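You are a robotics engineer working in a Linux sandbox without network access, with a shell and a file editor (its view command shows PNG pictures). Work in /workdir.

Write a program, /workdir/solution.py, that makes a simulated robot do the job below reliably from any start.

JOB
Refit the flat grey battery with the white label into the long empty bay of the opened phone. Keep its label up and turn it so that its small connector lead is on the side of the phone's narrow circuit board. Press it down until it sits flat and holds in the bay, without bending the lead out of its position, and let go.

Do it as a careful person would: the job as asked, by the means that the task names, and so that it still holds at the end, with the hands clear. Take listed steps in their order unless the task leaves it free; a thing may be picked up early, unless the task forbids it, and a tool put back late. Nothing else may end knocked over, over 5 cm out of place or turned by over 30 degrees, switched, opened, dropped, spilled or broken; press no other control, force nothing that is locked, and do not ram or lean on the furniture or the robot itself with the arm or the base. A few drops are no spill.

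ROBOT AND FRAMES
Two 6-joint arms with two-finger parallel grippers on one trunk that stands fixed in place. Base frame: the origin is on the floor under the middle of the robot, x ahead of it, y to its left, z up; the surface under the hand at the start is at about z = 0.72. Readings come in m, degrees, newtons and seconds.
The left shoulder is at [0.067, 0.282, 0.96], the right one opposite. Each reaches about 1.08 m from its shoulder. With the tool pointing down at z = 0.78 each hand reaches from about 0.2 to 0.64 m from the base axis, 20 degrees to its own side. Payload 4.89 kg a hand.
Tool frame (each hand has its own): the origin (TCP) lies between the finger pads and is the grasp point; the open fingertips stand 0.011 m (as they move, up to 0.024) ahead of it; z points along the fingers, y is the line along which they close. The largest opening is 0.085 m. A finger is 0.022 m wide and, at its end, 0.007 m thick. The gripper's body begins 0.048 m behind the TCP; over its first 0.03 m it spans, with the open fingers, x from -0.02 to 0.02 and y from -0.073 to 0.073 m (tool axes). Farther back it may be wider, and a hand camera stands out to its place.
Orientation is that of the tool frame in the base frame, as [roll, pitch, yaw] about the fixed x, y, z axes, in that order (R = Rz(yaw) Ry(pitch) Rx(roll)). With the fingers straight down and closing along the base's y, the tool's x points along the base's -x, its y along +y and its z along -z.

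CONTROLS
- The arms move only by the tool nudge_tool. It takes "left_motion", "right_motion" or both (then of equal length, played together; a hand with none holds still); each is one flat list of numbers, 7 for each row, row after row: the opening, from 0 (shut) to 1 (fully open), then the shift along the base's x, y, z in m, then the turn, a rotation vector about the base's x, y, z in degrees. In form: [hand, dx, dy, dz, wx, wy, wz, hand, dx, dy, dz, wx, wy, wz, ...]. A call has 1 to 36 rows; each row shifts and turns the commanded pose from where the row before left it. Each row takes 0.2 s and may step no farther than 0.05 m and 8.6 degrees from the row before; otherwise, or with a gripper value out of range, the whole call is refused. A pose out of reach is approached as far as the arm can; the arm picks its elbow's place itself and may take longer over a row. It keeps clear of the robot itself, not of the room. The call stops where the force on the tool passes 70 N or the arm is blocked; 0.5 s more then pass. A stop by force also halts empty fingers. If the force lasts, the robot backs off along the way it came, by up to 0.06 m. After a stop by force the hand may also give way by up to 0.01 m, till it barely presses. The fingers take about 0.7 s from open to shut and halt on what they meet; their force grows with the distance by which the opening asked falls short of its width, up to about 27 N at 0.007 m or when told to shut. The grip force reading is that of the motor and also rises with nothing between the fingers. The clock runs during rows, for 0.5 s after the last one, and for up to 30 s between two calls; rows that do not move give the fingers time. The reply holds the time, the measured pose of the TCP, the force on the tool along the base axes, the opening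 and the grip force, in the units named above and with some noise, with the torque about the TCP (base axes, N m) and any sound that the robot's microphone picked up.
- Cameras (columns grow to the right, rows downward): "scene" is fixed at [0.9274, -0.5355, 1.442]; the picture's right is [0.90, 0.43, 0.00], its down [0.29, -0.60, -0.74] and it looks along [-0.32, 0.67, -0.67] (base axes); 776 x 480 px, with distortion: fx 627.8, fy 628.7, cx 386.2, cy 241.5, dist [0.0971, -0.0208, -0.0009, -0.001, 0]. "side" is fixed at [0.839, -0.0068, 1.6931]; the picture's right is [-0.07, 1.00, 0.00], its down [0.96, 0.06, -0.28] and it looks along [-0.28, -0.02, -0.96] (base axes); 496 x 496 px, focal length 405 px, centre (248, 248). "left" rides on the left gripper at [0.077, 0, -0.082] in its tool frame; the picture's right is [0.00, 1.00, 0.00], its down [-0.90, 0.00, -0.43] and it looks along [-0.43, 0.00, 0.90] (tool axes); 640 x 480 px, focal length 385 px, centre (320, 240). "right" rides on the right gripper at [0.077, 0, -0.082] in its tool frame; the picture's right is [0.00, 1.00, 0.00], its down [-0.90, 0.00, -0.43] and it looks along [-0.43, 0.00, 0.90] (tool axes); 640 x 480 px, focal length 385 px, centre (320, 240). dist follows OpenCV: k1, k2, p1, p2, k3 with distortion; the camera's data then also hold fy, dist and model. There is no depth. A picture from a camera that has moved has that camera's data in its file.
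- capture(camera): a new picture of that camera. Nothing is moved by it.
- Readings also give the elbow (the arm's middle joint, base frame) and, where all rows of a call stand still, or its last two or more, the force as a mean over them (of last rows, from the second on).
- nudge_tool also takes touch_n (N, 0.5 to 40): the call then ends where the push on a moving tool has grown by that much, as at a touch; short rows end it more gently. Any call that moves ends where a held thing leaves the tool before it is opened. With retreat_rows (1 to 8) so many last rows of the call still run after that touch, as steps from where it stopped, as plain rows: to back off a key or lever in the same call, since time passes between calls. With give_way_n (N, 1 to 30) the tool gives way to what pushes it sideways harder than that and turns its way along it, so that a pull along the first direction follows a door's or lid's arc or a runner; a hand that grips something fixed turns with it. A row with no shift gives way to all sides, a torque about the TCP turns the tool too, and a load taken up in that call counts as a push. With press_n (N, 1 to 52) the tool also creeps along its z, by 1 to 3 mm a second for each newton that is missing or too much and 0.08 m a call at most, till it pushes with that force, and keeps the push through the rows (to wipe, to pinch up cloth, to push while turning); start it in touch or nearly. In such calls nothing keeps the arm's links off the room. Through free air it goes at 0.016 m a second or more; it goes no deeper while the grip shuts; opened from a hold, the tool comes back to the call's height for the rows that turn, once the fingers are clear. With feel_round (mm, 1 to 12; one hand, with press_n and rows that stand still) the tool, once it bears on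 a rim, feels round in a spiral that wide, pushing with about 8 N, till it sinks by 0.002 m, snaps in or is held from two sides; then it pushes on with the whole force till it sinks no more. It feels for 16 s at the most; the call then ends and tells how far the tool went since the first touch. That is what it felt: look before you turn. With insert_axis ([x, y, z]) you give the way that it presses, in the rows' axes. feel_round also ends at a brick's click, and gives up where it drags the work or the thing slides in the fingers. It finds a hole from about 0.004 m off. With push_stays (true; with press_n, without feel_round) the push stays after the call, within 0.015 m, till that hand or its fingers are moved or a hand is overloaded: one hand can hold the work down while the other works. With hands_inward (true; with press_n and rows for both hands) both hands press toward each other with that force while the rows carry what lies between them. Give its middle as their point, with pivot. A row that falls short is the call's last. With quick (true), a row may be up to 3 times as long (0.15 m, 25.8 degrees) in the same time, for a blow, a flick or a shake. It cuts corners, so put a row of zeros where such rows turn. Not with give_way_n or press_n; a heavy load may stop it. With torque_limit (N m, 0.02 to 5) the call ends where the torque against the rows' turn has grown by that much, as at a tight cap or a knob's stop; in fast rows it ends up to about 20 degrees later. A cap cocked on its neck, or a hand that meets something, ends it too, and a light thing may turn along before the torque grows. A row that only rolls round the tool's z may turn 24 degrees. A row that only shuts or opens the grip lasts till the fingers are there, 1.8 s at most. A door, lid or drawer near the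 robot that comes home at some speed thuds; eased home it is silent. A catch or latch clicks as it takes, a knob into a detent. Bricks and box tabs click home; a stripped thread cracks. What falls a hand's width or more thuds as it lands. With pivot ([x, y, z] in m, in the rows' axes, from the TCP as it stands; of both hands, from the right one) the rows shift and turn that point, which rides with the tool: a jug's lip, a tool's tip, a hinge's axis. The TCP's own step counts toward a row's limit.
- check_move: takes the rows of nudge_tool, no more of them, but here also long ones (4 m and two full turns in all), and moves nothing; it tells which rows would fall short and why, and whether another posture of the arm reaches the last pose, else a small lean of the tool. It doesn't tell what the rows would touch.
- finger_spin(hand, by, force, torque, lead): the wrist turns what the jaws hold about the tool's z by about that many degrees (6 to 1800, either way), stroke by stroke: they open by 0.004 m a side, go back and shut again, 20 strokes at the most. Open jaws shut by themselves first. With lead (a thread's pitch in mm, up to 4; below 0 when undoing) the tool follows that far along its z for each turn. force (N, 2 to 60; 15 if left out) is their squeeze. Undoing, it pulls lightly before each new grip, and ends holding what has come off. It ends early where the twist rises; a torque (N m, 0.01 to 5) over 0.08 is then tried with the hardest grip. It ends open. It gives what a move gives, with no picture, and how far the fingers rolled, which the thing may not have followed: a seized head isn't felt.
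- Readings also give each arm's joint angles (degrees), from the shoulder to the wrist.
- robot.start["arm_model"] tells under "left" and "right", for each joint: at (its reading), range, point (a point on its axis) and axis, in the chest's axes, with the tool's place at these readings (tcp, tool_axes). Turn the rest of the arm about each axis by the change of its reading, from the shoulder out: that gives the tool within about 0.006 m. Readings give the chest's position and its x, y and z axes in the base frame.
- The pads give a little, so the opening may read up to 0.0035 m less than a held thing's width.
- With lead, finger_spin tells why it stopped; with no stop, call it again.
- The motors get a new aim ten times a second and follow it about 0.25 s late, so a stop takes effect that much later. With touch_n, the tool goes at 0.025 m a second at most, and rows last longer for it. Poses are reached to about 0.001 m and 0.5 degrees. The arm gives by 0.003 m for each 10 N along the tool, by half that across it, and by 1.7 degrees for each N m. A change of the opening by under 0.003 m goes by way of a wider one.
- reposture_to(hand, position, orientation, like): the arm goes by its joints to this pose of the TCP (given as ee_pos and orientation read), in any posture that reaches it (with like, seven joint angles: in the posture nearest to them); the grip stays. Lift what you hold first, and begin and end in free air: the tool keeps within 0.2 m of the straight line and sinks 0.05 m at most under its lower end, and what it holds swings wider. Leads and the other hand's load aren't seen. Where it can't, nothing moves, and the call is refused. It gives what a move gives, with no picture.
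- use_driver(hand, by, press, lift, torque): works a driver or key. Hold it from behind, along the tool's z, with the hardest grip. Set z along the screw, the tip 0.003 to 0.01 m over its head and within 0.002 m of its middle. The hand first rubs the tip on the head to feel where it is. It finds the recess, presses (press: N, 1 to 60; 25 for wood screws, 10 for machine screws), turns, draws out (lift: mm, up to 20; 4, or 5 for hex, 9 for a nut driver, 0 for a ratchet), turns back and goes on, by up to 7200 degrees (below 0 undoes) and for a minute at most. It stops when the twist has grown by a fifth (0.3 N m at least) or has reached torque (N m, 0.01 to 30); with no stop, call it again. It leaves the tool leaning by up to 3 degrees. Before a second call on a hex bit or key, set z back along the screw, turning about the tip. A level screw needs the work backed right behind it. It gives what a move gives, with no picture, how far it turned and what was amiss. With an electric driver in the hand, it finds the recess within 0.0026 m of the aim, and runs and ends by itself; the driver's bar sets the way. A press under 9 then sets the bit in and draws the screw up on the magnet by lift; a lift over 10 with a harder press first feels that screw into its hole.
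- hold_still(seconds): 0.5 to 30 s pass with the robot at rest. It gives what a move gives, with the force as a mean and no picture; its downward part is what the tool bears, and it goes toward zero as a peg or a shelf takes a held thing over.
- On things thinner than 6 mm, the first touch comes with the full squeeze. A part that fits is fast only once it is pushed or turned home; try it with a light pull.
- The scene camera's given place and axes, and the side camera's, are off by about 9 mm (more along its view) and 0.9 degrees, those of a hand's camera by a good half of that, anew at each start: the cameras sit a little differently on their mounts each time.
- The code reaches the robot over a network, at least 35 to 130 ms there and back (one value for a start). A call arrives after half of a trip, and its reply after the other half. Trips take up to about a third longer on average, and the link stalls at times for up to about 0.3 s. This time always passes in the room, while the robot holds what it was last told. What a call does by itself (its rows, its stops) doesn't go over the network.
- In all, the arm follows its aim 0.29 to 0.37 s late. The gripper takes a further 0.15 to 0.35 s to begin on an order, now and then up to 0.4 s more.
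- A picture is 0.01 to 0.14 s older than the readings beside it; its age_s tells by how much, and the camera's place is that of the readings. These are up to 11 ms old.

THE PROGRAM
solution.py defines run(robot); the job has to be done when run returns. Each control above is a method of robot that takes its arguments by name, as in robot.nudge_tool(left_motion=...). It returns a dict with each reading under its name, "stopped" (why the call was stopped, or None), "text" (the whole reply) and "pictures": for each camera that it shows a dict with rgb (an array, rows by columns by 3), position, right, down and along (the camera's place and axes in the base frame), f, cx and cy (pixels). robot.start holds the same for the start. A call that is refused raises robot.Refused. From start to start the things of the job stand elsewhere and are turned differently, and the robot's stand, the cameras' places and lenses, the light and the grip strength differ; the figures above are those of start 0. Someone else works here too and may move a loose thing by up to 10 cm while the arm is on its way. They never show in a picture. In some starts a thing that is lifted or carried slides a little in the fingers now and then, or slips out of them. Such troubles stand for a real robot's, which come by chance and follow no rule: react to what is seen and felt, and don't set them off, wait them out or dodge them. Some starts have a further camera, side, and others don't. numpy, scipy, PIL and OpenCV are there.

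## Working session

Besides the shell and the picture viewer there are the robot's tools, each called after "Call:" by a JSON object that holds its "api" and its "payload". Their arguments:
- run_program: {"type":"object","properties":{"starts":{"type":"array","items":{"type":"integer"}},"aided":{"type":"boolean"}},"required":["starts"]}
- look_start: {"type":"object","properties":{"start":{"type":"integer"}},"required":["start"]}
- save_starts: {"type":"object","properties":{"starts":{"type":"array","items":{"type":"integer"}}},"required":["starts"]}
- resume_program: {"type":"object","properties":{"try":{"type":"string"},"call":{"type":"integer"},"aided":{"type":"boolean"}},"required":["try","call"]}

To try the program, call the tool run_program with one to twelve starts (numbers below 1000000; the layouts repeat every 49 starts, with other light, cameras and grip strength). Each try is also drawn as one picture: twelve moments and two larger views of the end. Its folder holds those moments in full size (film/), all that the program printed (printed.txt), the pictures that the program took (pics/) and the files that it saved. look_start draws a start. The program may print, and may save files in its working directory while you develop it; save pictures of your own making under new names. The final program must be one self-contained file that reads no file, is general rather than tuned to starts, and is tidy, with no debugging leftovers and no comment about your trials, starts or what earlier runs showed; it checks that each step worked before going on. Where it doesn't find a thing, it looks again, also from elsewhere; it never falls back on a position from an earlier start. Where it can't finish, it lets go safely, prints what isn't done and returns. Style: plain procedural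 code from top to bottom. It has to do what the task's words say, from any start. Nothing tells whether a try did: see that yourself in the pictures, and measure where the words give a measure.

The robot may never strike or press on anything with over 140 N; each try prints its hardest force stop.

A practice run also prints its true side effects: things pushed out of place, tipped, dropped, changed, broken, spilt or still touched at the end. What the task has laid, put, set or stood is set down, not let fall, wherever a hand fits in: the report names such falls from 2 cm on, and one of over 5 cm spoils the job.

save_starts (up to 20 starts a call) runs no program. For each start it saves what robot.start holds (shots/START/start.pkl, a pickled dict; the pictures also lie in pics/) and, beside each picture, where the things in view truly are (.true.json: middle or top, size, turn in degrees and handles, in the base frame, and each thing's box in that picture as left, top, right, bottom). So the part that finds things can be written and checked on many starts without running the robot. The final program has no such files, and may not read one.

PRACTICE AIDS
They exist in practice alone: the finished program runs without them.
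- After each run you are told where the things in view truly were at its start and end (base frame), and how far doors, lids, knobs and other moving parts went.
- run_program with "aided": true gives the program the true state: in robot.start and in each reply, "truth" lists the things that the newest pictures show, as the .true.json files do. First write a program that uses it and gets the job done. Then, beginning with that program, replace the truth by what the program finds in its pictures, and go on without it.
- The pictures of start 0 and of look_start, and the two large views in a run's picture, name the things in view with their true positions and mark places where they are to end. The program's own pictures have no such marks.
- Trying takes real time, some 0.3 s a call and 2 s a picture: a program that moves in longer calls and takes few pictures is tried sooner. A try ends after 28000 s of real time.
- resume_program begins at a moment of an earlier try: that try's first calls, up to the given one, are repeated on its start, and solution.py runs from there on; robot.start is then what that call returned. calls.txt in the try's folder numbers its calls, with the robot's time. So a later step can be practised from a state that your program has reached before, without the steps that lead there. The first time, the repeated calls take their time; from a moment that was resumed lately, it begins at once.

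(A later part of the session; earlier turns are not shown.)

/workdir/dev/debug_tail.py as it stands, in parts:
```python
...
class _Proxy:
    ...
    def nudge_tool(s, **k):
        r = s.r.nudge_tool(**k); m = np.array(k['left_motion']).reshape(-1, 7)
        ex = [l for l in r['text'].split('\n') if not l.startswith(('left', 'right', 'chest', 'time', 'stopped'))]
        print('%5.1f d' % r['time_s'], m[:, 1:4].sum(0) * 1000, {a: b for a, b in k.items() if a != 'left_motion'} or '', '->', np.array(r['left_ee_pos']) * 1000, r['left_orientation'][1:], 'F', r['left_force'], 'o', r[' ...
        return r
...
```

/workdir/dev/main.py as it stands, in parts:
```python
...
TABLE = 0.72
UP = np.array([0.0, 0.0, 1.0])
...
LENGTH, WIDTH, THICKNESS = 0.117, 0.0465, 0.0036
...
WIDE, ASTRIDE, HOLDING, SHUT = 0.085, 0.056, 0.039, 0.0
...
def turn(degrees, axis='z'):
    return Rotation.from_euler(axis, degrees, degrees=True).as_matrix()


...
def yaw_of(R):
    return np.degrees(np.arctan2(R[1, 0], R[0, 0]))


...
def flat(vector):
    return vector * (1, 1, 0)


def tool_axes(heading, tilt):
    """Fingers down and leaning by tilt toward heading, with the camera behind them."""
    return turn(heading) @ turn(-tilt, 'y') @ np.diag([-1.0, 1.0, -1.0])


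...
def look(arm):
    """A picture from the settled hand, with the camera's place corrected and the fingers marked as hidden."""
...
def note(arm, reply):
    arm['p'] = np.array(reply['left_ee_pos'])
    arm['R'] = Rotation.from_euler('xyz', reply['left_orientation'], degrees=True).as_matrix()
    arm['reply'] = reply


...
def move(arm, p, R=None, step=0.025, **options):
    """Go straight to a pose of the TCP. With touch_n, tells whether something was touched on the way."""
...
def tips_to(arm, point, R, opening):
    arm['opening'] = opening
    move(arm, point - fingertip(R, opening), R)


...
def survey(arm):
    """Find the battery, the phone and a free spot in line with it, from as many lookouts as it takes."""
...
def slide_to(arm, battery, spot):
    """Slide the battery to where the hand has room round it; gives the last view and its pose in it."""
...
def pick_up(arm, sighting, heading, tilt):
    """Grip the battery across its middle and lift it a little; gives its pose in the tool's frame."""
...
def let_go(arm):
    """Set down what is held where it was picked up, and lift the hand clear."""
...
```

Call:
{"api": "run_program", "payload": {"starts": [4,39,17,48,26], "aided": true}}

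```text
start 4: the program ran to its end; ended at 114 s after 65 calls; force stops 0; side effects: none; picture: runs/027_start4/film.png
truly, at the start (base frame, m): opened phone middle [0.927, -0.008, 0.723], turned 5.0 degrees; plastic spudger middle [0.55, 0.3, 0.723], turned 90.0 degrees; navy curtain middle [0.674, -0.382, 1.033], its own corners [[0.654, -0.549, 0.153], [0.683, -0.208, 0.154], [0.687, -0.205, 1.91], [0.669, -0.55, 1.91]], 2% lying open; glass screen guard middle [0.702, 0.271, 0.72], turned 142.0 degrees; alcohol bottle cap middle [0.45, -0.1, 0.822], turned 90.0 degrees; teal precision screwdriver middle [0.55, 0.106, 0.728], turned 90.0 degrees; parts case handle middle [0.465, 0.05, 0.806], turned to -0.0 degrees (shut 0.0, open 178.0); parts case lid middle [0.45, 0.05, 0.792], turned to -0.0 degrees (shut 0.0, open 100.0); sealed cleaner tin middle [0.779, 0.173, 0.788], turned 83.0 degrees; parts case latch middle [0.492, 0.05, 0.756], turned to 0.0 degrees (shut 0.0, open 80.0); repair book cover middle [0.695, 0.438, 0.734], turned to -0.0 degrees (shut 0.0, open 180.0); repair book middle [0.695, 0.438, 0.727], turned 86.0 degrees; rosin block middle [0.446, 0.072, 0.731], turned 95.0 degrees; driver swivel cap middle [0.55, 0.037, 0.726], turned to 0.0 degrees (shut 0.0, open 360.0); aluminium parts case middle [0.45, 0.05, 0.745], turned 90.0 degrees; alcohol bottle middle [0.45, -0.1, 0.766], turned 90.0 degrees
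truly, at the end (base frame, m): opened phone middle [0.927, -0.008, 0.723], turned 5.0 degrees; phone battery middle [0.763, 0.041, 0.722], turned -90.0 degrees; battery cover middle [0.759, 0.085, 0.724], turned -8.0 degrees; phone battery lead middle [0.73, 0.068, 0.723], turned to -0.0 degrees (shut 0.0, open 95.0); toothpick middle [0.805, -0.115, 0.753], turned 90.0 degrees; toothpick pot cap middle [0.809, -0.126, 0.784], turned 90.0 degrees; toothpick middle [0.818, -0.119, 0.753], turned 90.0 degrees; toothpick pot middle [0.809, -0.126, 0.752], turned 90.0 degrees; phone display middle [0.829, 0.17, 0.792], turned 173.0 degrees; toothpick middle [0.8, -0.129, 0.753], turned 90.0 degrees; toothpick middle [0.819, -0.132, 0.753], turned 90.0 degrees; toothpick middle [0.814, -0.136, 0.753], turned 90.0 degrees; sealed cleaner tin middle [0.779, 0.173, 0.788], turned 83.0 degrees; opening pick middle [0.922, 0.133, 0.72], turned 78.0 degrees; steel probe middle [0.912, 0.145, 0.722], turned 60.0 degrees; sim tray middle [0.911, -0.128, 0.746], turned 96.0 degrees
truly, parts that move: parts case handle turns from 0 (shut) to 178 (open) degrees: -0 at the start, -0 to -0 on the way, -0 at the end; parts case lid turns from 0 (shut) to 100 (open) degrees: -0 at the start, -0 to -0 on the way, -0 at the end; parts case latch turns from 0 (shut) to 80 (open) degrees: 0 at the start, 0 to 0 on the way, 0 at the end; repair book cover turns from 0 (shut) to 180 (open) degrees: -0 at the start, -0 to -0 on the way, -0 at the end; driver swivel cap turns from 0 (shut) to 360 (open) degrees: 0 at the start, 0 to 0 on the way, 0 at the end; phone battery lead turns from 0 (shut) to 95 (open) degrees: -0 at the start, -0 to -0 on the way, -0 at the end; nipper handle turns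 from 0 (shut) to 28 (open) degrees: -0 at the start, -0 to -0 on the way, -0 at the end; tweezer leaf turns from 0 (shut) to 3 (open) degrees: -0 at the start, -0 to -0 on the way, -0 at the end
Not before [('battery c', [0.816, 0.064, 0.724], -8.0, [0.724, 0.724]), ('phone bat', [0.82, 0.02, 0.722], -90.0, [0.72, 0.724])]
Not slid [('battery c', [0.817, 0.047, 0.724], -8.0, [0.724, 0.724]), ('phone bat', [0.821, 0.003, 0.722], -90.0, [0.72, 0.724])]
Not spread [('battery c', [0.817, 0.063, 0.724], -8.0, [0.724, 0.724]), ('phone bat', [0.821, 0.019, 0.722], -90.0, [0.72, 0.724])]
Not spread [('battery c', [0.817, 0.079, 0.724], -8.0, [0.724, 0.724]), ('phone bat', [0.821, 0.035, 0.722], -90.0, [0.72, 0.724])]
Not spread [('battery c', [0.816, 0.095, 0.724], -8.0, [0.724, 0.724]), ('phone bat', [0.82, 0.051, 0.722], -90.0, [0.72, 0.724])]
Not slid [('battery c', [0.817, 0.085, 0.724], -8.0, [0.724, 0.724]), ('phone bat', [0.821, 0.041, 0.722], -90.0, [0.72, 0.724])]
Not away [('battery c', [0.759, 0.085, 0.724], -8.0, [0.724, 0.724]), ('phone bat', [0.763, 0.041, 0.722], -90.0, [0.72, 0.724])]

start 39: the program ran to its end; ended at 114 s after 65 calls; force stops 0; side effects: none; picture: runs/027_start39/film.png
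truly, at the start (base frame, m): opened phone middle [0.905, 0.01, 0.723], turned 14.0 degrees; navy curtain middle [0.624, -0.382, 1.033], its own corners [[0.604, -0.549, 0.153], [0.633, -0.208, 0.154], [0.637, -0.205, 1.91], [0.619, -0.55, 1.91]], 2% lying open; lamp lower arm middle [0.839, 0.308, 0.942], turned to -0.0 degrees (shut -15.0, open 35.0); glass screen guard middle [0.652, 0.271, 0.72], turned 142.0 degrees; sealed cleaner tin middle [0.729, 0.173, 0.788], turned 83.0 degrees; repair book cover middle [0.645, 0.438, 0.734], turned to -0.0 degrees (shut 0.0, open 180.0); repair book middle [0.645, 0.438, 0.727], turned 86.0 degrees; plastic spudger middle [0.5, 0.3, 0.723], turned 90.0 degrees; white wiping rag middle [0.743, 0.313, 0.724], its own corners [[0.743, 0.214, 0.721], [0.679, 0.306, 0.721], [0.746, 0.407, 0.721], [0.681, 0.321, 0.723]], 58% lying open; alcohol bottle cap middle [0.4, -0.1, 0.822], turned 90.0 degrees; phone display middle [0.777, 0.167, 0.792], turned 173.0 degrees; lamp swivel middle [0.818, 0.338, 0.767], turned to -0.0 degrees (shut -70.0, open 70.0); nipper handle middle [0.787, 0.24, 0.728], turned to -0.0 degrees (shut 0.0, open 28.0); black flex board middle [0.808, 0.236, 0.721], turned 90.0 degrees; alcohol bottle middle [0.4, -0.1, 0.766], turned 90.0 degrees; steel nippers middle [0.811, 0.22, 0.723], turned 90.0 degrees
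truly, at the end (base frame, m): opened phone middle [0.905, 0.01, 0.723], turned 14.0 degrees; phone battery middle [0.715, 0.026, 0.722], turned -89.0 degrees; battery cover middle [0.73, 0.075, 0.724], turned 2.0 degrees; phone battery lead middle [0.681, 0.053, 0.723], turned to -0.0 degrees (shut 0.0, open 95.0); toothpick middle [0.755, -0.115, 0.753], turned 90.0 degrees; toothpick pot cap middle [0.759, -0.126, 0.784], turned 90.0 degrees; toothpick middle [0.768, -0.119, 0.753], turned 90.0 degrees; toothpick middle [0.754, -0.122, 0.753], turned 90.0 degrees; toothpick middle [0.769, -0.127, 0.753], turned 90.0 degrees; toothpick pot middle [0.759, -0.126, 0.752], turned 90.0 degrees; phone display middle [0.777, 0.167, 0.792], turned 173.0 degrees; toothpick middle [0.75, -0.129, 0.753], turned 90.0 degrees; toothpick middle [0.769, -0.132, 0.753], turned 90.0 degrees; toothpick middle [0.764, -0.136, 0.753], turned 90.0 degrees; sealed cleaner tin middle [0.729, 0.173, 0.788], turned 83.0 degrees; opening pick middle [0.872, 0.133, 0.72], turned 78.0 degrees
truly, parts that move: lamp lower arm turns from -15 (shut) to 35 (open) degrees: -0 at the start, -0 to -0 on the way, -0 at the end; repair book cover turns from 0 (shut) to 180 (open) degrees: -0 at the start, -0 to -0 on the way, -0 at the end; lamp swivel turns from -70 (shut) to 70 (open) degrees: -0 at the start, -0 to -0 on the way, -0 at the end; nipper handle turns from 0 (shut) to 28 (open) degrees: -0 at the start, -0 to -0 on the way, -0 at the end; phone battery lead turns from 0 (shut) to 95 (open) degrees: -0 at the start, -0 to -0 on the way, -0 at the end; parts case handle turns from 0 (shut) to 178 (open) degrees: -0 at the start, -0 to -0 on the way, -0 at the end; driver swivel cap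 turns from 0 (shut) to 360 (open) degrees: 0 at the start, 0 to 0 on the way, 0 at the end; parts case latch turns from 0 (shut) to 80 (open) degrees: 0 at the start, 0 to 0 on the way, 0 at the end
Not before [('battery c', [0.785, 0.064, 0.724], 1.0, [0.724, 0.724]), ('phone bat', [0.77, 0.02, 0.722], -90.0, [0.72, 0.724])]
Not slid [('battery c', [0.785, 0.047, 0.724], 1.0, [0.724, 0.724]), ('phone bat', [0.771, 0.003, 0.722], -90.0, [0.72, 0.724])]
Not spread [('battery c', [0.785, 0.062, 0.724], 1.0, [0.724, 0.724]), ('phone bat', [0.771, 0.017, 0.722], -90.0, [0.72, 0.724])]
Not spread [('battery c', [0.786, 0.075, 0.724], 1.0, [0.724, 0.724]), ('phone bat', [0.771, 0.029, 0.722], -90.0, [0.72, 0.724])]
Not spread [('battery c', [0.787, 0.085, 0.724], 2.0, [0.724, 0.724]), ('phone bat', [0.772, 0.036, 0.722], -90.0, [0.72, 0.724])]
Not slid [('battery c', [0.788, 0.075, 0.724], 2.0, [0.724, 0.724]), ('phone bat', [0.773, 0.027, 0.722], -90.0, [0.72, 0.724])]
Not away [('battery c', [0.73, 0.075, 0.724], 2.0, [0.724, 0.724]), ('phone bat', [0.715, 0.026, 0.722], -89.0, [0.72, 0.724])]

start 17: the program ran to its end; ended at 113 s after 65 calls; force stops 0; side effects: none; picture: runs/027_start17/film.png
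truly, at the start (base frame, m): opened phone middle [0.85, 0.063, 0.723], turned 10.0 degrees; lamp lower arm middle [0.789, 0.358, 0.942], turned to -0.0 degrees (shut -15.0, open 35.0); sealed cleaner tin middle [0.679, 0.223, 0.788], turned 83.0 degrees; phone display middle [0.727, 0.217, 0.792], turned 173.0 degrees; alcohol bottle cap middle [0.35, -0.05, 0.822], turned 90.0 degrees; nipper handle middle [0.737, 0.29, 0.728], turned to -0.0 degrees (shut 0.0, open 28.0); lamp swivel middle [0.768, 0.388, 0.767], turned to -0.0 degrees (shut -70.0, open 70.0); glass screen guard middle [0.602, 0.321, 0.72], turned 142.0 degrees; white wiping rag middle [0.693, 0.363, 0.724], its own corners [[0.693, 0.264, 0.721], [0.629, 0.356, 0.721], [0.696, 0.457, 0.721], [0.631, 0.371, 0.723]], 58% lying open; steel nippers middle [0.761, 0.27, 0.723], turned 90.0 degrees; black flex board middle [0.758, 0.286, 0.721], turned 90.0 degrees; navy curtain middle [0.574, -0.332, 1.033], its own corners [[0.554, -0.499, 0.153], [0.583, -0.158, 0.154], [0.587, -0.155, 1.91], [0.569, -0.5, 1.91]], 2% lying open; suction cup middle [0.775, 0.249, 0.726], turned 90.0 degrees; alcohol bottle middle [0.35, -0.05, 0.766], turned 90.0 degrees; tweezer leaf middle [0.813, 0.268, 0.724], turned to -0.0 degrees (shut 0.0, open 3.0); pink tweezers middle [0.818, 0.275, 0.72], turned 53.0 degrees
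truly, at the end (base frame, m): opened phone middle [0.85, 0.063, 0.723], turned 10.0 degrees; phone battery middle [0.666, 0.086, 0.722], turned -89.0 degrees; battery cover middle [0.678, 0.144, 0.724], turned -3.0 degrees; phone battery lead middle [0.632, 0.113, 0.723], turned to -0.0 degrees (shut 0.0, open 95.0); toothpick pot cap middle [0.709, -0.076, 0.784], turned 90.0 degrees; phone display middle [0.73, 0.224, 0.793], turned 165.0 degrees; toothpick pot middle [0.709, -0.076, 0.752], turned 90.0 degrees; sealed cleaner tin middle [0.679, 0.223, 0.788], turned 83.0 degrees; alcohol bottle cap middle [0.35, -0.05, 0.822], turned 90.0 degrees; opening pick middle [0.822, 0.183, 0.72], turned 78.0 degrees; steel probe middle [0.812, 0.195, 0.722], turned 60.0 degrees; black mini screwdriver middle [0.818, 0.216, 0.724], turned 58.0 degrees; sim tray middle [0.811, -0.078, 0.746], turned 96.0 degrees; sim card middle [0.815, -0.077, 0.747], turned 96.0 degrees; phone case middle [0.816, -0.081, 0.749], turned 132.0 degrees; cleaning toothbrush middle [0.813, 0.234, 0.725], turned -120.0 degrees
truly, parts that move: lamp lower arm turns from -15 (shut) to 35 (open) degrees: -0 at the start, -0 to -0 on the way, -0 at the end; nipper handle turns from 0 (shut) to 28 (open) degrees: -0 at the start, -0 to -0 on the way, -0 at the end; lamp swivel turns from -70 (shut) to 70 (open) degrees: -0 at the start, -0 to -0 on the way, -0 at the end; tweezer leaf turns from 0 (shut) to 3 (open) degrees: -0 at the start, -0 to -0 on the way, -0 at the end; lamp upper arm turns from -30 (shut) to 30 (open) degrees: -0 at the start, -0 to -0 on the way, -0 at the end; phone battery lead turns from 0 (shut) to 95 (open) degrees: -0 at the start, -0 to -0 on the way, -0 at the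 end
Not before [('battery c', [0.734, 0.127, 0.724], -3.0, [0.724, 0.724]), ('phone bat', [0.72, 0.07, 0.722], -90.0, [0.72, 0.724])]
Not slid [('battery c', [0.735, 0.107, 0.724], -3.0, [0.724, 0.724]), ('phone bat', [0.72, 0.051, 0.722], -90.0, [0.72, 0.724])]
Not spread [('battery c', [0.735, 0.124, 0.724], -3.0, [0.724, 0.724]), ('phone bat', [0.721, 0.067, 0.722], -90.0, [0.72, 0.724])]
Not spread [('battery c', [0.734, 0.14, 0.724], -3.0, [0.724, 0.724]), ('phone bat', [0.721, 0.083, 0.722], -90.0, [0.72, 0.724])]
Not spread [('battery c', [0.735, 0.156, 0.724], -3.0, [0.724, 0.724]), ('phone bat', [0.721, 0.099, 0.722], -90.0, [0.72, 0.724])]
Not slid [('battery c', [0.735, 0.144, 0.724], -4.0, [0.724, 0.724]), ('phone bat', [0.722, 0.087, 0.722], -90.0, [0.72, 0.724])]
Not away [('battery c', [0.678, 0.144, 0.724], -3.0, [0.724, 0.724]), ('phone bat', [0.666, 0.086, 0.722], -89.0, [0.72, 0.724])]

start 48: the program ran to its end; ended at 57 s after 32 calls; force stops 0; side effects: none; picture: runs/027_start48/film.png
truly, at the start (base frame, m): opened phone middle [0.912, 0.073, 0.723], turned 14.0 degrees; navy curtain middle [0.624, -0.332, 1.033], its own corners [[0.604, -0.499, 0.153], [0.633, -0.158, 0.154], [0.637, -0.155, 1.91], [0.619, -0.5, 1.91]], 2% lying open; alcohol bottle cap middle [0.4, -0.05, 0.822], turned 90.0 degrees; sealed cleaner tin middle [0.729, 0.223, 0.788], turned 83.0 degrees; lamp lower arm middle [0.839, 0.358, 0.942], turned to -0.0 degrees (shut -15.0, open 35.0); glass screen guard middle [0.652, 0.321, 0.72], turned 142.0 degrees; phone display middle [0.777, 0.217, 0.792], turned 173.0 degrees; plastic spudger middle [0.5, 0.35, 0.723], turned 90.0 degrees; alcohol bottle middle [0.4, -0.05, 0.766],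 turned 90.0 degrees; toothpick pot cap middle [0.759, -0.076, 0.784], turned 90.0 degrees; white wiping rag middle [0.743, 0.363, 0.724], its own corners [[0.743, 0.264, 0.721], [0.679, 0.356, 0.721], [0.746, 0.457, 0.721], [0.681, 0.371, 0.723]], 58% lying open; teal precision screwdriver middle [0.5, 0.156, 0.728], turned 90.0 degrees; nipper handle middle [0.787, 0.29, 0.728], turned to -0.0 degrees (shut 0.0, open 28.0); repair book cover middle [0.645, 0.488, 0.734], turned to -0.0 degrees (shut 0.0, open 180.0); parts case handle middle [0.415, 0.1, 0.806], turned to -0.0 degrees (shut 0.0, open 178.0); lamp swivel middle [0.818, 0.388, 0.767], turned to -0.0 degrees (shut -70.0, open 70.0)
truly, at the end (base frame, m): opened phone middle [0.912, 0.073, 0.723], turned 14.0 degrees; battery cover middle [0.797, 0.13, 0.72], turned 43.0 degrees; phone battery middle [0.715, 0.043, 0.722], turned -90.0 degrees; phone battery lead middle [0.682, 0.07, 0.723], turned to -0.0 degrees (shut 0.0, open 95.0); phone display middle [0.777, 0.217, 0.792], turned 173.0 degrees; toothpick middle [0.755, -0.065, 0.753], turned 90.0 degrees; toothpick middle [0.768, -0.069, 0.753], turned 90.0 degrees; toothpick pot cap middle [0.759, -0.076, 0.784], turned 90.0 degrees; sealed cleaner tin middle [0.729, 0.223, 0.788], turned 83.0 degrees; toothpick middle [0.754, -0.072, 0.753], turned 90.0 degrees; toothpick middle [0.769, -0.077, 0.753], turned 90.0 degrees; toothpick pot middle [0.759, -0.076, 0.752], turned 90.0 degrees; toothpick middle [0.75, -0.079, 0.753], turned 90.0 degrees; toothpick middle [0.769, -0.082, 0.753], turned 90.0 degrees; opening pick middle [0.872, 0.183, 0.72], turned 78.0 degrees; toothpick middle [0.764, -0.086, 0.753], turned 90.0 degrees
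truly, parts that move: lamp lower arm turns from -15 (shut) to 35 (open) degrees: -0 at the start, -0 to -0 on the way, -0 at the end; nipper handle turns from 0 (shut) to 28 (open) degrees: -0 at the start, -0 to -0 on the way, -0 at the end; repair book cover turns from 0 (shut) to 180 (open) degrees: -0 at the start, -0 to -0 on the way, -0 at the end; parts case handle turns from 0 (shut) to 178 (open) degrees: -0 at the start, -0 to -0 on the way, -0 at the end; lamp swivel turns from -70 (shut) to 70 (open) degrees: -0 at the start, -0 to -0 on the way, -0 at the end; parts case lid turns from 0 (shut) to 100 (open) degrees: -0 at the start, -0 to -0 on the way, -0 at the end; phone battery lead turns from 0 (shut) to 95 (open) degrees: -0 at the start, -0 to -0 on the way, -0 at the end; driver swivel cap turns from 0 (shut) to 360 (open) degrees: 0 at the start, 0 to 0 on the way, 0 at the end
Not before [('battery c', [0.796, 0.13, 0.722], 42.0, [0.72, 0.725]), ('phone bat', [0.77, 0.07, 0.722], -90.0, [0.72, 0.724])]
Not slid [('battery c', [0.797, 0.13, 0.72], 43.0, [0.72, 0.72]), ('phone bat', [0.771, 0.053, 0.722], -90.0, [0.72, 0.724])]
Not slid [('battery c', [0.797, 0.13, 0.72], 43.0, [0.72, 0.72]), ('phone bat', [0.771, 0.042, 0.722], -90.0, [0.72, 0.724])]
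Not away [('battery c', [0.797, 0.13, 0.72], 43.0, [0.72, 0.72]), ('phone bat', [0.715, 0.043, 0.722], -90.0, [0.72, 0.724])]

start 26: the program ran to its end; ended at 55 s after 32 calls; force stops 0; side effects: none; picture: runs/027_start26/film.png
truly, at the start (base frame, m): opened phone middle [0.922, 0.007, 0.723], turned 22.0 degrees; lamp lower arm middle [0.839, 0.308, 0.942], turned to -0.0 degrees (shut -15.0, open 35.0); sealed cleaner tin middle [0.729, 0.173, 0.788], turned 83.0 degrees; phone display middle [0.777, 0.167, 0.792], turned 173.0 degrees; navy curtain middle [0.624, -0.382, 1.033], its own corners [[0.604, -0.549, 0.153], [0.633, -0.208, 0.154], [0.637, -0.205, 1.91], [0.619, -0.55, 1.91]], 2% lying open; glass screen guard middle [0.652, 0.271, 0.72], turned 142.0 degrees; alcohol bottle cap middle [0.4, -0.1, 0.822], turned 90.0 degrees; white wiping rag middle [0.743, 0.313, 0.724], its own corners [[0.743, 0.214, 0.721], [0.679, 0.306, 0.721], [0.746, 0.407, 0.721], [0.681, 0.321, 0.723]], 58% lying open; lamp swivel middle [0.818, 0.338, 0.767], turned to -0.0 degrees (shut -70.0, open 70.0); nipper handle middle [0.787, 0.24, 0.728], turned to -0.0 degrees (shut 0.0, open 28.0); steel nippers middle [0.811, 0.22, 0.723], turned 90.0 degrees; black flex board middle [0.808, 0.236, 0.721], turned 90.0 degrees; suction cup middle [0.825, 0.199, 0.726], turned 90.0 degrees; alcohol bottle middle [0.4, -0.1, 0.766], turned 90.0 degrees; lamp upper arm middle [0.864, 0.254, 1.186], turned to -0.0 degrees (shut -30.0, open 30.0); repair book cover middle [0.645, 0.438, 0.734], turned to -0.0 degrees (shut 0.0, open 180.0)
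truly, at the end (base frame, m): opened phone middle [0.922, 0.007, 0.723], turned 22.0 degrees; battery cover middle [0.8, 0.042, 0.72], turned -19.0 degrees; phone battery middle [0.713, -0.01, 0.722], turned -90.0 degrees; phone battery lead middle [0.68, 0.017, 0.723], turned to -0.0 degrees (shut 0.0, open 95.0); toothpick middle [0.755, -0.115, 0.753], turned 90.0 degrees; toothpick pot cap middle [0.759, -0.126, 0.784], turned 90.0 degrees; toothpick middle [0.768, -0.119, 0.753], turned 90.0 degrees; phone display middle [0.777, 0.167, 0.792], turned 173.0 degrees; toothpick middle [0.769, -0.127, 0.753], turned 90.0 degrees; toothpick pot middle [0.759, -0.126, 0.752], turned 90.0 degrees; toothpick middle [0.769, -0.132, 0.753], turned 90.0 degrees; sealed cleaner tin middle [0.729, 0.173, 0.788], turned 83.0 degrees; toothpick middle [0.764, -0.136, 0.753], turned 90.0 degrees; opening pick middle [0.872, 0.133, 0.72], turned 78.0 degrees; steel probe middle [0.862, 0.145, 0.722], turned 60.0 degrees; black mini screwdriver middle [0.868, 0.166, 0.724], turned 58.0 degrees
truly, parts that move: lamp lower arm turns from -15 (shut) to 35 (open) degrees: -0 at the start, -0 to -0 on the way, -0 at the end; lamp swivel turns from -70 (shut) to 70 (open) degrees: -0 at the start, -0 to -0 on the way, -0 at the end; nipper handle turns from 0 (shut) to 28 (open) degrees: -0 at the start, -0 to -0 on the way, -0 at the end; lamp upper arm turns from -30 (shut) to 30 (open) degrees: -0 at the start, -0 to -0 on the way, -0 at the end; repair book cover turns from 0 (shut) to 180 (open) degrees: -0 at the start, -0 to -0 on the way, -0 at the end; phone battery lead turns from 0 (shut) to 95 (open) degrees: -0 at the start, -0 to -0 on the way, -0 at the end; parts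 case handle turns from 0 (shut) to 178 (open) degrees: -0 at the start, -0 to -0 on the way, -0 at the end; driver swivel cap turns from 0 (shut) to 360 (open) degrees: 0 at the start, 0 to 0 on the way, 0 at the end
Not before [('battery c', [0.797, 0.045, 0.723], -33.0, [0.719, 0.726]), ('phone bat', [0.77, 0.02, 0.722], -90.0, [0.72, 0.724])]
Not slid [('battery c', [0.8, 0.042, 0.72], -20.0, [0.72, 0.72]), ('phone bat', [0.771, 0.003, 0.722], -90.0, [0.72, 0.724])]
Not slid [('battery c', [0.8, 0.042, 0.72], -19.0, [0.72, 0.72]), ('phone bat', [0.772, -0.009, 0.722], -90.0, [0.72, 0.724])]
Not away [('battery c', [0.8, 0.042, 0.72], -19.0, [0.72, 0.72]), ('phone bat', [0.713, -0.01, 0.722], -90.0, [0.72, 0.724])]
```

```bash
cd /workdir/dev; cat > exp_cover.py <<'E'

def rep(tag):
    print('Not', tag, [(n[:9], _TR[n]['centre'], _TR[n]['yaw'], _TR[n]['tilt']) for n in ('battery cover', 'phone battery') if n in _TR])

def run(robot):
    arm = {'robot': robot, 'opening': WIDE, 'lens': np.zeros(3), 'calibrated': False, 'jostled': False, 'seated': False}
    note(arm, robot.start)
    robot.r.nudge_tool(right_motion=[1, -0.025, 0, 0, 0, 0, 0] * 4)
    let_go(arm)
    battery, phone, spot = survey(arm)
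    rep('before'); home = battery
    sighting = slide_to(arm, battery, spot)
    rep('slid')
    if 'battery cover' not in _TR or _TR['battery cover']['centre'][2] < 0.7225:
        tips_to(arm, flat(battery[0]) + (TABLE + 0.06) * UP, arm['R'], SHUT); look(arm); rep('left behind')
        return
    offset = pick_up(arm, sighting, 90, 20)
    end = np.array([-LENGTH / 2, 0, 0])
    def tip(slope, middle, height):
        Rb = turn(yaw_of(home[1])) @ turn(-slope, 'y')
        low = flat(middle + home[1] @ end) + (TABLE + height) * UP
        R = Rb @ offset[1].T
        move(arm, low - Rb @ end - R @ offset[0], R, 0.015)
    tip(12, spot, 0.01)
    tip(12, home[0] - (0.02, 0.01, 0), 0.01)
    for slope in (20, 25, 30, 35, 40, 45):
        tip(slope, home[0] - (0.02, 0.01, 0), 0.003)
        look(arm); rep(slope)
    tip(45, home[0] - (0.02, 0.03, 0), 0.003)
    look(arm); rep('back')
    tip(0, spot, 0.015)
    let_go(arm)
    tips_to(arm, flat(battery[0]) + (TABLE + 0.08) * UP, tool_axes(0, 0), SHUT); look(arm); rep('left behind')
E
cat main.py exp_cover.py debug_tail.py > ../solution.py
```

```text
(no output)
```

Call:
{"api": "run_program", "payload": {"starts": [4,39,17,19,30], "aided": true}}

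```text
start 4: the program ran to its end; ended at 87 s after 65 calls; force stops 0; side effects: none; picture: runs/028_start4/film.png
truly, at the start (base frame, m): opened phone middle [0.927, -0.008, 0.723], turned 5.0 degrees; plastic spudger middle [0.55, 0.3, 0.723], turned 90.0 degrees; navy curtain middle [0.674, -0.382, 1.033], its own corners [[0.654, -0.549, 0.153], [0.683, -0.208, 0.154], [0.687, -0.205, 1.91], [0.669, -0.55, 1.91]], 2% lying open; glass screen guard middle [0.702, 0.271, 0.72], turned 142.0 degrees; alcohol bottle cap middle [0.45, -0.1, 0.822], turned 90.0 degrees; teal precision screwdriver middle [0.55, 0.106, 0.728], turned 90.0 degrees; parts case handle middle [0.465, 0.05, 0.806], turned to -0.0 degrees (shut 0.0, open 178.0); parts case lid middle [0.45, 0.05, 0.792], turned to -0.0 degrees (shut 0.0, open 100.0); sealed cleaner tin middle [0.779, 0.173, 0.788], turned 83.0 degrees; parts case latch middle [0.492, 0.05, 0.756], turned to 0.0 degrees (shut 0.0, open 80.0); repair book cover middle [0.695, 0.438, 0.734], turned to -0.0 degrees (shut 0.0, open 180.0); repair book middle [0.695, 0.438, 0.727], turned 86.0 degrees; rosin block middle [0.446, 0.072, 0.731], turned 95.0 degrees; driver swivel cap middle [0.55, 0.037, 0.726], turned to 0.0 degrees (shut 0.0, open 360.0); aluminium parts case middle [0.45, 0.05, 0.745], turned 90.0 degrees; alcohol bottle middle [0.45, -0.1, 0.766], turned 90.0 degrees
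truly, at the end (base frame, m): opened phone middle [0.927, -0.008, 0.723], turned 5.0 degrees; toothpick pot cap middle [0.809, -0.126, 0.784], turned 90.0 degrees; toothpick middle [0.805, -0.115, 0.753], turned 90.0 degrees; toothpick middle [0.818, -0.119, 0.753], turned 90.0 degrees; toothpick middle [0.804, -0.122, 0.753], turned 90.0 degrees; toothpick middle [0.819, -0.127, 0.753], turned 90.0 degrees; phone display middle [0.827, 0.167, 0.792], turned 173.0 degrees; toothpick pot middle [0.809, -0.126, 0.752], turned 90.0 degrees; toothpick middle [0.8, -0.129, 0.753], turned 90.0 degrees; phone battery middle [0.698, 0.021, 0.722], turned -89.0 degrees; toothpick middle [0.806, -0.13, 0.753], turned 90.0 degrees; toothpick middle [0.819, -0.132, 0.753], turned 90.0 degrees; toothpick middle [0.814, -0.136, 0.753], turned 90.0 degrees; sealed cleaner tin middle [0.779, 0.173, 0.788], turned 83.0 degrees; sim tray middle [0.911, -0.128, 0.746], turned 96.0 degrees; sim card middle [0.915, -0.127, 0.747], turned 96.0 degrees
truly, parts that move: parts case handle turns from 0 (shut) to 178 (open) degrees: -0 at the start, -0 to -0 on the way, -0 at the end; parts case lid turns from 0 (shut) to 100 (open) degrees: -0 at the start, -0 to -0 on the way, -0 at the end; parts case latch turns from 0 (shut) to 80 (open) degrees: 0 at the start, 0 to 0 on the way, 0 at the end; repair book cover turns from 0 (shut) to 180 (open) degrees: -0 at the start, -0 to -0 on the way, -0 at the end; driver swivel cap turns from 0 (shut) to 360 (open) degrees: 0 at the start, 0 to 0 on the way, 0 at the end; phone battery lead turns from 0 (shut) to 95 (open) degrees: -0 at the start, -0 to -0 on the way, -0 at the end
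Not before [('battery c', [0.816, 0.064, 0.724], -8.0, 0), ('phone bat', [0.82, 0.02, 0.722], -90.0, 0)]
Not slid [('battery c', [0.696, 0.063, 0.724], -8.0, 0), ('phone bat', [0.7, 0.02, 0.722], -90.0, 0)]
Not 20 [('battery c', [0.795, 0.053, 0.731], -6.0, 20), ('phone bat', [0.801, 0.009, 0.745], -89.0, 20)]
Not 25 [('battery c', [0.796, 0.08, 0.72], -4.0, 0), ('phone bat', [0.802, 0.011, 0.749], -89.0, 25)]
Not 30 [('battery c', [0.796, 0.08, 0.72], -4.0, 0), ('phone bat', [0.8, 0.013, 0.753], -89.0, 30)]
Not 35 [('battery c', [0.796, 0.08, 0.72], -4.0, 0), ('phone bat', [0.801, 0.016, 0.758], -89.0, 35)]
Not 40 [('battery c', [0.796, 0.08, 0.72], -4.0, 0), ('phone bat', [0.8, 0.02, 0.761], -89.0, 39)]
Not 45 [('battery c', [0.796, 0.08, 0.72], -4.0, 0), ('phone bat', [0.801, 0.023, 0.766], -89.0, 45)]
Not back [('battery c', [0.796, 0.08, 0.72], -4.0, 0), ('phone bat', [0.8, 0.004, 0.764], -89.0, 45)]
Not left behind [('battery c', [0.796, 0.08, 0.72], -4.0, 0), ('phone bat', [0.698, 0.021, 0.722], -89.0, 0)]

start 39: the program ran to its end; ended at 84 s after 65 calls; force stops 0; side effects: none; picture: runs/028_start39/film.png
truly, at the start (base frame, m): opened phone middle [0.905, 0.01, 0.723], turned 14.0 degrees; navy curtain middle [0.624, -0.382, 1.033], its own corners [[0.604, -0.549, 0.153], [0.633, -0.208, 0.154], [0.637, -0.205, 1.91], [0.619, -0.55, 1.91]], 2% lying open; lamp lower arm middle [0.839, 0.308, 0.942], turned to -0.0 degrees (shut -15.0, open 35.0); glass screen guard middle [0.652, 0.271, 0.72], turned 142.0 degrees; sealed cleaner tin middle [0.729, 0.173, 0.788], turned 83.0 degrees; repair book cover middle [0.645, 0.438, 0.734], turned to -0.0 degrees (shut 0.0, open 180.0); repair book middle [0.645, 0.438, 0.727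], turned 86.0 degrees; plastic spudger middle [0.5, 0.3, 0.723], turned 90.0 degrees; white wiping rag middle [0.743, 0.313, 0.724], its own corners [[0.743, 0.214, 0.721], [0.679, 0.306, 0.721], [0.746, 0.407, 0.721], [0.681, 0.321, 0.723]], 58% lying open; alcohol bottle cap middle [0.4, -0.1, 0.822], turned 90.0 degrees; phone display middle [0.777, 0.167, 0.792], turned 173.0 degrees; lamp swivel middle [0.818, 0.338, 0.767], turned to -0.0 degrees (shut -70.0, open 70.0); nipper handle middle [0.787, 0.24, 0.728], turned to -0.0 degrees (shut 0.0, open 28.0); black flex board middle [0.808, 0.236, 0.721], turned 90.0 degrees; alcohol bottle middle [0.4, -0.1, 0.766], turned 90.0 degrees; steel nippers middle [0.811, 0.22, 0.723], turned 90.0 degrees
truly, at the end (base frame, m): opened phone middle [0.905, 0.01, 0.723], turned 14.0 degrees; battery cover middle [0.771, 0.076, 0.72], turned 0.0 degrees; toothpick pot cap middle [0.759, -0.126, 0.784], turned 90.0 degrees; toothpick middle [0.755, -0.115, 0.753], turned 90.0 degrees; phone display middle [0.777, 0.167, 0.792], turned 173.0 degrees; toothpick middle [0.768, -0.119, 0.753], turned 90.0 degrees; toothpick middle [0.759, -0.123, 0.753], turned 90.0 degrees; toothpick middle [0.754, -0.122, 0.753], turned 90.0 degrees; toothpick middle [0.769, -0.127, 0.753], turned 90.0 degrees; toothpick pot middle [0.759, -0.126, 0.752], turned 90.0 degrees; toothpick middle [0.75, -0.129, 0.753], turned 90.0 degrees; toothpick middle [0.756, -0.13, 0.753], turned 90.0 degrees; toothpick middle [0.769, -0.132, 0.753], turned 90.0 degrees; phone battery middle [0.646, 0.025, 0.722], turned -88.0 degrees; sealed cleaner tin middle [0.729, 0.173, 0.788], turned 83.0 degrees; toothpick middle [0.764, -0.136, 0.753], turned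 90.0 degrees
truly, parts that move: lamp lower arm turns from -15 (shut) to 35 (open) degrees: -0 at the start, -0 to -0 on the way, -0 at the end; repair book cover turns from 0 (shut) to 180 (open) degrees: -0 at the start, -0 to -0 on the way, -0 at the end; lamp swivel turns from -70 (shut) to 70 (open) degrees: -0 at the start, -0 to -0 on the way, -0 at the end; nipper handle turns from 0 (shut) to 28 (open) degrees: -0 at the start, -0 to -0 on the way, -0 at the end; phone battery lead turns from 0 (shut) to 95 (open) degrees: -0 at the start, -0 to -0 on the way, -0 at the end; parts case handle turns from 0 (shut) to 178 (open) degrees: -0 at the start, -0 to -0 on the way, -0 at the end; driver swivel cap turns from 0 (shut) to 360 (open) degrees: 0 at the start, 0 to 0 on the way, 0 at the end; parts case latch turns from 0 (shut) to 80 (open) degrees: 0 at the start, 0 to 0 on the way, 0 at the end
Not before [('battery c', [0.785, 0.064, 0.724], 1.0, 0), ('phone bat', [0.77, 0.02, 0.722], -90.0, 0)]
Not slid [('battery c', [0.662, 0.068, 0.724], 1.0, 0), ('phone bat', [0.647, 0.024, 0.722], -90.0, 0)]
Not 20 [('battery c', [0.772, 0.054, 0.73], 2.0, 20), ('phone bat', [0.758, 0.009, 0.745], -88.0, 20)]
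Not 25 [('battery c', [0.771, 0.076, 0.72], 0.0, 0), ('phone bat', [0.757, 0.012, 0.751], -88.0, 25)]
Not 30 [('battery c', [0.771, 0.076, 0.72], 0.0, 0), ('phone bat', [0.757, 0.014, 0.754], -88.0, 30)]
Not 35 [('battery c', [0.771, 0.076, 0.72], 0.0, 0), ('phone bat', [0.757, 0.016, 0.759], -88.0, 35)]
Not 40 [('battery c', [0.771, 0.076, 0.72], 0.0, 0), ('phone bat', [0.758, 0.021, 0.763], -88.0, 40)]
Not 45 [('battery c', [0.771, 0.076, 0.72], 0.0, 0), ('phone bat', [0.757, 0.023, 0.766], -88.0, 45)]
Not back [('battery c', [0.771, 0.076, 0.72], 0.0, 0), ('phone bat', [0.756, 0.005, 0.766], -89.0, 46)]
Not left behind [('battery c', [0.771, 0.076, 0.72], 0.0, 0), ('phone bat', [0.646, 0.025, 0.722], -88.0, 0)]

start 17: the program ran to its end; ended at 84 s after 65 calls; force stops 0; side effects: none; picture: runs/028_start17/film.png
truly, at the start (base frame, m): opened phone middle [0.85, 0.063, 0.723], turned 10.0 degrees; lamp lower arm middle [0.789, 0.358, 0.942], turned to -0.0 degrees (shut -15.0, open 35.0); sealed cleaner tin middle [0.679, 0.223, 0.788], turned 83.0 degrees; phone display middle [0.727, 0.217, 0.792], turned 173.0 degrees; alcohol bottle cap middle [0.35, -0.05, 0.822], turned 90.0 degrees; nipper handle middle [0.737, 0.29, 0.728], turned to -0.0 degrees (shut 0.0, open 28.0); lamp swivel middle [0.768, 0.388, 0.767], turned to -0.0 degrees (shut -70.0, open 70.0); glass screen guard middle [0.602, 0.321, 0.72], turned 142.0 degrees; white wiping rag middle [0.693, 0.363, 0.724], its own corners [[0.693, 0.264, 0.721], [0.629, 0.356, 0.721], [0.696, 0.457, 0.721], [0.631, 0.371, 0.723]], 58% lying open; steel nippers middle [0.761, 0.27, 0.723], turned 90.0 degrees; black flex board middle [0.758, 0.286, 0.721], turned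 90.0 degrees; navy curtain middle [0.574, -0.332, 1.033], its own corners [[0.554, -0.499, 0.153], [0.583, -0.158, 0.154], [0.587, -0.155, 1.91], [0.569, -0.5, 1.91]], 2% lying open; suction cup middle [0.775, 0.249, 0.726], turned 90.0 degrees; alcohol bottle middle [0.35, -0.05, 0.766], turned 90.0 degrees; tweezer leaf middle [0.813, 0.268, 0.724], turned to -0.0 degrees (shut 0.0, open 3.0); pink tweezers middle [0.818, 0.275, 0.72], turned 53.0 degrees
truly, at the end (base frame, m): opened phone middle [0.85, 0.063, 0.723], turned 10.0 degrees; battery cover middle [0.714, 0.128, 0.72], turned -2.0 degrees; phone battery middle [0.613, 0.078, 0.722], turned -90.0 degrees; phone display middle [0.728, 0.219, 0.792], turned 173.0 degrees; toothpick pot cap middle [0.709, -0.076, 0.784], turned 90.0 degrees; toothpick middle [0.705, -0.065, 0.753], turned 90.0 degrees; toothpick middle [0.718, -0.069, 0.753], turned 90.0 degrees; toothpick middle [0.709, -0.073, 0.753], turned 90.0 degrees; toothpick middle [0.704, -0.072, 0.753], turned 90.0 degrees; sealed cleaner tin middle [0.679, 0.223, 0.788], turned 83.0 degrees; toothpick middle [0.719, -0.077, 0.753], turned 90.0 degrees; toothpick pot middle [0.709, -0.076, 0.752], turned 90.0 degrees; alcohol bottle cap middle [0.35, -0.05, 0.822], turned 90.0 degrees; phone battery lead middle [0.579, 0.104, 0.723], turned to -0.0 degrees (shut 0.0, open 95.0); opening pick middle [0.822, 0.183, 0.72], turned 78.0 degrees; steel probe middle [0.812, 0.195, 0.722], turned 60.0 degrees
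truly, parts that move: lamp lower arm turns from -15 (shut) to 35 (open) degrees: -0 at the start, -0 to -0 on the way, -0 at the end; nipper handle turns from 0 (shut) to 28 (open) degrees: -0 at the start, -0 to -0 on the way, -0 at the end; lamp swivel turns from -70 (shut) to 70 (open) degrees: -0 at the start, -0 to -0 on the way, -0 at the end; tweezer leaf turns from 0 (shut) to 3 (open) degrees: -0 at the start, -0 to -0 on the way, -0 at the end; lamp upper arm turns from -30 (shut) to 30 (open) degrees: -0 at the start, -0 to -0 on the way, -0 at the end; phone battery lead turns from 0 (shut) to 95 (open) degrees: -0 at the start, -0 to -0 on the way, -0 at the end; driver swivel cap turns from 0 (shut) to 360 (open) degrees: 0 at the start, 0 to 0 on the way, 0 at the end
Not before [('phone bat', [0.72, 0.07, 0.722], -90.0, 0)]
Not slid [('battery c', [0.626, 0.135, 0.724], -3.0, 0), ('phone bat', [0.611, 0.079, 0.722], -90.0, 0)]
Not 20 [('battery c', [0.714, 0.125, 0.725], 0.0, 31), ('phone bat', [0.7, 0.064, 0.745], -90.0, 20)]
Not 25 [('battery c', [0.714, 0.126, 0.724], 0.0, 24), ('phone bat', [0.7, 0.066, 0.749], -90.0, 25)]
Not 30 [('battery c', [0.714, 0.128, 0.724], 0.0, 25), ('phone bat', [0.701, 0.069, 0.754], -90.0, 30)]
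Not 35 [('battery c', [0.714, 0.128, 0.72], -2.0, 0), ('phone bat', [0.7, 0.071, 0.759], -89.0, 35)]
Not 40 [('battery c', [0.714, 0.128, 0.72], -2.0, 0), ('phone bat', [0.701, 0.075, 0.762], -90.0, 40)]
Not 45 [('battery c', [0.714, 0.128, 0.72], -2.0, 0), ('phone bat', [0.699, 0.078, 0.767], -90.0, 45)]
Not back [('battery c', [0.714, 0.128, 0.72], -2.0, 0), ('phone bat', [0.7, 0.059, 0.765], -90.0, 45)]
Not left behind [('battery c', [0.714, 0.128, 0.72], -2.0, 0), ('phone bat', [0.613, 0.078, 0.722], -90.0, 0)]

start 19: the program ran to its end; ended at 35 s after 22 calls; force stops 0; side effects: battery cover was pushed out of place; picture: runs/028_start19/film.png
truly, at the start (base frame, m): opened phone middle [0.88, -0.046, 0.723], turned 2.0 degrees; navy curtain middle [0.624, -0.432, 1.033], its own corners [[0.605, -0.599, 0.153], [0.633, -0.258, 0.154], [0.637, -0.255, 1.91], [0.619, -0.6, 1.91]], 2% lying open; lamp lower arm middle [0.839, 0.258, 0.942], turned to -0.0 degrees (shut -15.0, open 35.0); sealed cleaner tin middle [0.729, 0.124, 0.788], turned 83.0 degrees; phone display middle [0.777, 0.118, 0.792], turned 173.0 degrees; glass screen guard middle [0.652, 0.221, 0.72], turned 142.0 degrees; white wiping rag middle [0.743, 0.263, 0.724], its own corners [[0.743, 0.165, 0.721], [0.678, 0.257, 0.721], [0.746, 0.357, 0.721], [0.681, 0.271, 0.723]], 58% lying open; lamp swivel middle [0.818, 0.288, 0.767], turned to -0.0 degrees (shut -70.0, open 70.0); alcohol bottle cap middle [0.4, -0.15, 0.822], turned 90.0 degrees; nipper handle middle [0.787, 0.19, 0.728], turned to -0.0 degrees (shut 0.0, open 28.0); repair book cover middle [0.645, 0.388, 0.734], turned to -0.0 degrees (shut 0.0, open 180.0); repair book middle [0.645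, 0.388, 0.727], turned 86.0 degrees; black flex board middle [0.808, 0.187, 0.721], turned 90.0 degrees; steel nippers middle [0.811, 0.17, 0.723], turned 90.0 degrees; plastic spudger middle [0.5, 0.25, 0.723], turned 90.0 degrees; alcohol bottle middle [0.4, -0.15, 0.766], turned 90.0 degrees
truly, at the end (base frame, m): opened phone middle [0.88, -0.046, 0.723], turned 2.0 degrees; battery cover middle [0.681, 0.035, 0.72], turned -37.0 degrees; phone display middle [0.777, 0.118, 0.792], turned 173.0 degrees; toothpick middle [0.755, -0.165, 0.753], turned 90.0 degrees; toothpick pot cap middle [0.759, -0.176, 0.784], turned 90.0 degrees; toothpick middle [0.768, -0.169, 0.753], turned 90.0 degrees; phone battery middle [0.65, -0.032, 0.722], turned -89.0 degrees; toothpick middle [0.759, -0.172, 0.753], turned 90.0 degrees; toothpick middle [0.754, -0.172, 0.753], turned 90.0 degrees; toothpick middle [0.77, -0.177, 0.753], turned 90.0 degrees; sealed cleaner tin middle [0.729, 0.124, 0.788], turned 83.0 degrees; toothpick pot middle [0.759, -0.176, 0.752], turned 90.0 degrees; toothpick middle [0.75, -0.179, 0.753], turned 90.0 degrees; toothpick middle [0.756, -0.18, 0.753], turned 90.0 degrees; toothpick middle [0.769, -0.181, 0.753], turned 90.0 degrees; toothpick middle [0.764, -0.186, 0.753], turned 90.0 degrees
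truly, parts that move: lamp lower arm turns from -15 (shut) to 35 (open) degrees: -0 at the start, -0 to -0 on the way, -0 at the end; lamp swivel turns from -70 (shut) to 70 (open) degrees: -0 at the start, -0 to -0 on the way, -0 at the end; nipper handle turns from 0 (shut) to 28 (open) degrees: -0 at the start, -0 to -0 on the way, -0 at the end; repair book cover turns from 0 (shut) to 180 (open) degrees: -0 at the start, -0 to -0 on the way, -0 at the end; parts case handle turns from 0 (shut) to 178 (open) degrees: -0 at the start, -0 to -0 on the way, -0 at the end; phone battery lead turns from 0 (shut) to 95 (open) degrees: -0 at the start, -0 to -0 on the way, -0 at the end; driver swivel cap turns from 0 (shut) to 360 (open) degrees: 0 at the start, 0 to 0 on the way, 0 at the end; parts case latch turns from 0 (shut) to 80 (open) degrees: 0 at the start, 0 to 0 on the way, 0 at the end
Not before [('battery c', [0.774, 0.033, 0.723], -11.0, 16), ('phone bat', [0.77, -0.03, 0.722], -90.0, 0)]
Not slid [('battery c', [0.681, 0.035, 0.72], -37.0, 0), ('phone bat', [0.65, -0.032, 0.722], -89.0, 0)]
Not left behind [('battery c', [0.681, 0.035, 0.72], -37.0, 0), ('phone bat', [0.65, -0.032, 0.722], -89.0, 0)]

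start 30: the program crashed; ended at 50 s after 32 calls; force stops 0; side effects: battery cover was pushed out of place; picture: runs/028_start30/film.png
truly, at the start (base frame, m): opened phone middle [0.833, -0.065, 0.723], turned -8.0 degrees; lamp lower arm middle [0.789, 0.258, 0.942], turned to -0.0 degrees (shut -15.0, open 35.0); lamp swivel middle [0.768, 0.288, 0.767], turned to -0.0 degrees (shut -70.0, open 70.0); alcohol bottle cap middle [0.35, -0.15, 0.822], turned 90.0 degrees; navy curtain middle [0.574, -0.432, 1.033], its own corners [[0.554, -0.599, 0.153], [0.583, -0.258, 0.154], [0.587, -0.255, 1.91], [0.569, -0.6, 1.91]], 2% lying open; desk lamp middle [0.807, 0.277, 0.739], turned 90.0 degrees; white wiping rag middle [0.693, 0.263, 0.724], its own corners [[0.693, 0.164, 0.721], [0.629, 0.256, 0.721], [0.696, 0.357, 0.721], [0.631, 0.271, 0.723]], 58% lying open; alcohol bottle middle [0.35, -0.15, 0.766], turned 90.0 degrees; phone display middle [0.727, 0.117, 0.792], turned 173.0 degrees; nipper handle middle [0.737, 0.19, 0.728], turned to -0.0 degrees (shut 0.0, open 28.0); toothpick pot cap middle [0.709, -0.176, 0.784], turned 90.0 degrees; sealed cleaner tin middle [0.679, 0.123, 0.788], turned 83.0 degrees; black flex board middle [0.758, 0.186, 0.721], turned 90.0 degrees; red dust cloth middle [0.81, 0.439, 0.725], its own corners [[0.767, 0.365, 0.729], [0.768, 0.366, 0.73], [0.849, 0.366, 0.731], [0.854, 0.368, 0.723]], 18% lying open; toothpick middle [0.7, -0.179, 0.753], turned 90.0 degrees; blue eraser middle [0.881, 0.365, 0.724], turned 86.0 degrees
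truly, at the end (base frame, m): opened phone middle [0.833, -0.065, 0.723], turned -8.0 degrees; phone battery middle [0.619, -0.033, 0.722], turned -90.0 degrees; phone battery lead middle [0.586, -0.006, 0.723], turned to -0.0 degrees (shut 0.0, open 95.0); battery cover middle [0.641, 0.033, 0.72], turned -55.0 degrees; alcohol bottle cap middle [0.35, -0.15, 0.822], turned 90.0 degrees; toothpick middle [0.705, -0.165, 0.753], turned 90.0 degrees; toothpick middle [0.704, -0.172, 0.753], turned 90.0 degrees; toothpick middle [0.709, -0.173, 0.753], turned 90.0 degrees; toothpick middle [0.7, -0.179, 0.753], turned 90.0 degrees; toothpick pot middle [0.709, -0.176, 0.752], turned 90.0 degrees; sealed cleaner tin middle [0.679, 0.123, 0.788], turned 83.0 degrees; toothpick middle [0.706, -0.18, 0.753], turned 90.0 degrees; toothpick pot cap middle [0.709, -0.176, 0.784], turned 90.0 degrees; driver swivel cap middle [0.45, -0.013, 0.726], turned to 0.0 degrees (shut 0.0, open 360.0); toothpick middle [0.719, -0.182, 0.753], turned 90.0 degrees; toothpick middle [0.714, -0.186, 0.753], turned 90.0 degrees
truly, parts that move: lamp lower arm turns from -15 (shut) to 35 (open) degrees: -0 at the start, -0 to -0 on the way, -0 at the end; lamp swivel turns from -70 (shut) to 70 (open) degrees: -0 at the start, -0 to -0 on the way, -0 at the end; nipper handle turns from 0 (shut) to 28 (open) degrees: -0 at the start, -0 to -0 on the way, -0 at the end; repair book cover turns from 0 (shut) to 180 (open) degrees: -0 at the start, -0 to -0 on the way, -0 at the end; parts case handle turns from 0 (shut) to 178 (open) degrees: -0 at the start, -0 to -0 on the way, -0 at the end; phone battery lead turns from 0 (shut) to 95 (open) degrees: -0 at the start, -0 to -0 on the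 way, -0 at the end; parts case lid turns from 0 (shut) to 100 (open) degrees: -0 at the start, -0 to -0 on the way, -0 at the end; driver swivel cap turns from 0 (shut) to 360 (open) degrees: 0 at the start, 0 to 0 on the way, 0 at the end
Not before [('battery c', [0.742, 0.03, 0.724], -24.0, 24), ('phone bat', [0.72, -0.03, 0.722], -90.0, 0)]
Not slid [('battery c', [0.642, 0.031, 0.723], -36.0, 18), ('phone bat', [0.619, -0.032, 0.722], -90.0, 0)]
Traceback (most recent call last):
  File "solution.py", line 755, in run
    try: _run(_Proxy(robot))
         ~~~~^^^^^^^^^^^^^^^
  File "solution.py", line 690, in run
    offset = pick_up(arm, sighting, 90, 20)
  File "solution.py", line 532, in pick_up
    raise Setback('the battery did not come up level')
<run_path>.Setback: the battery did not come up level
```

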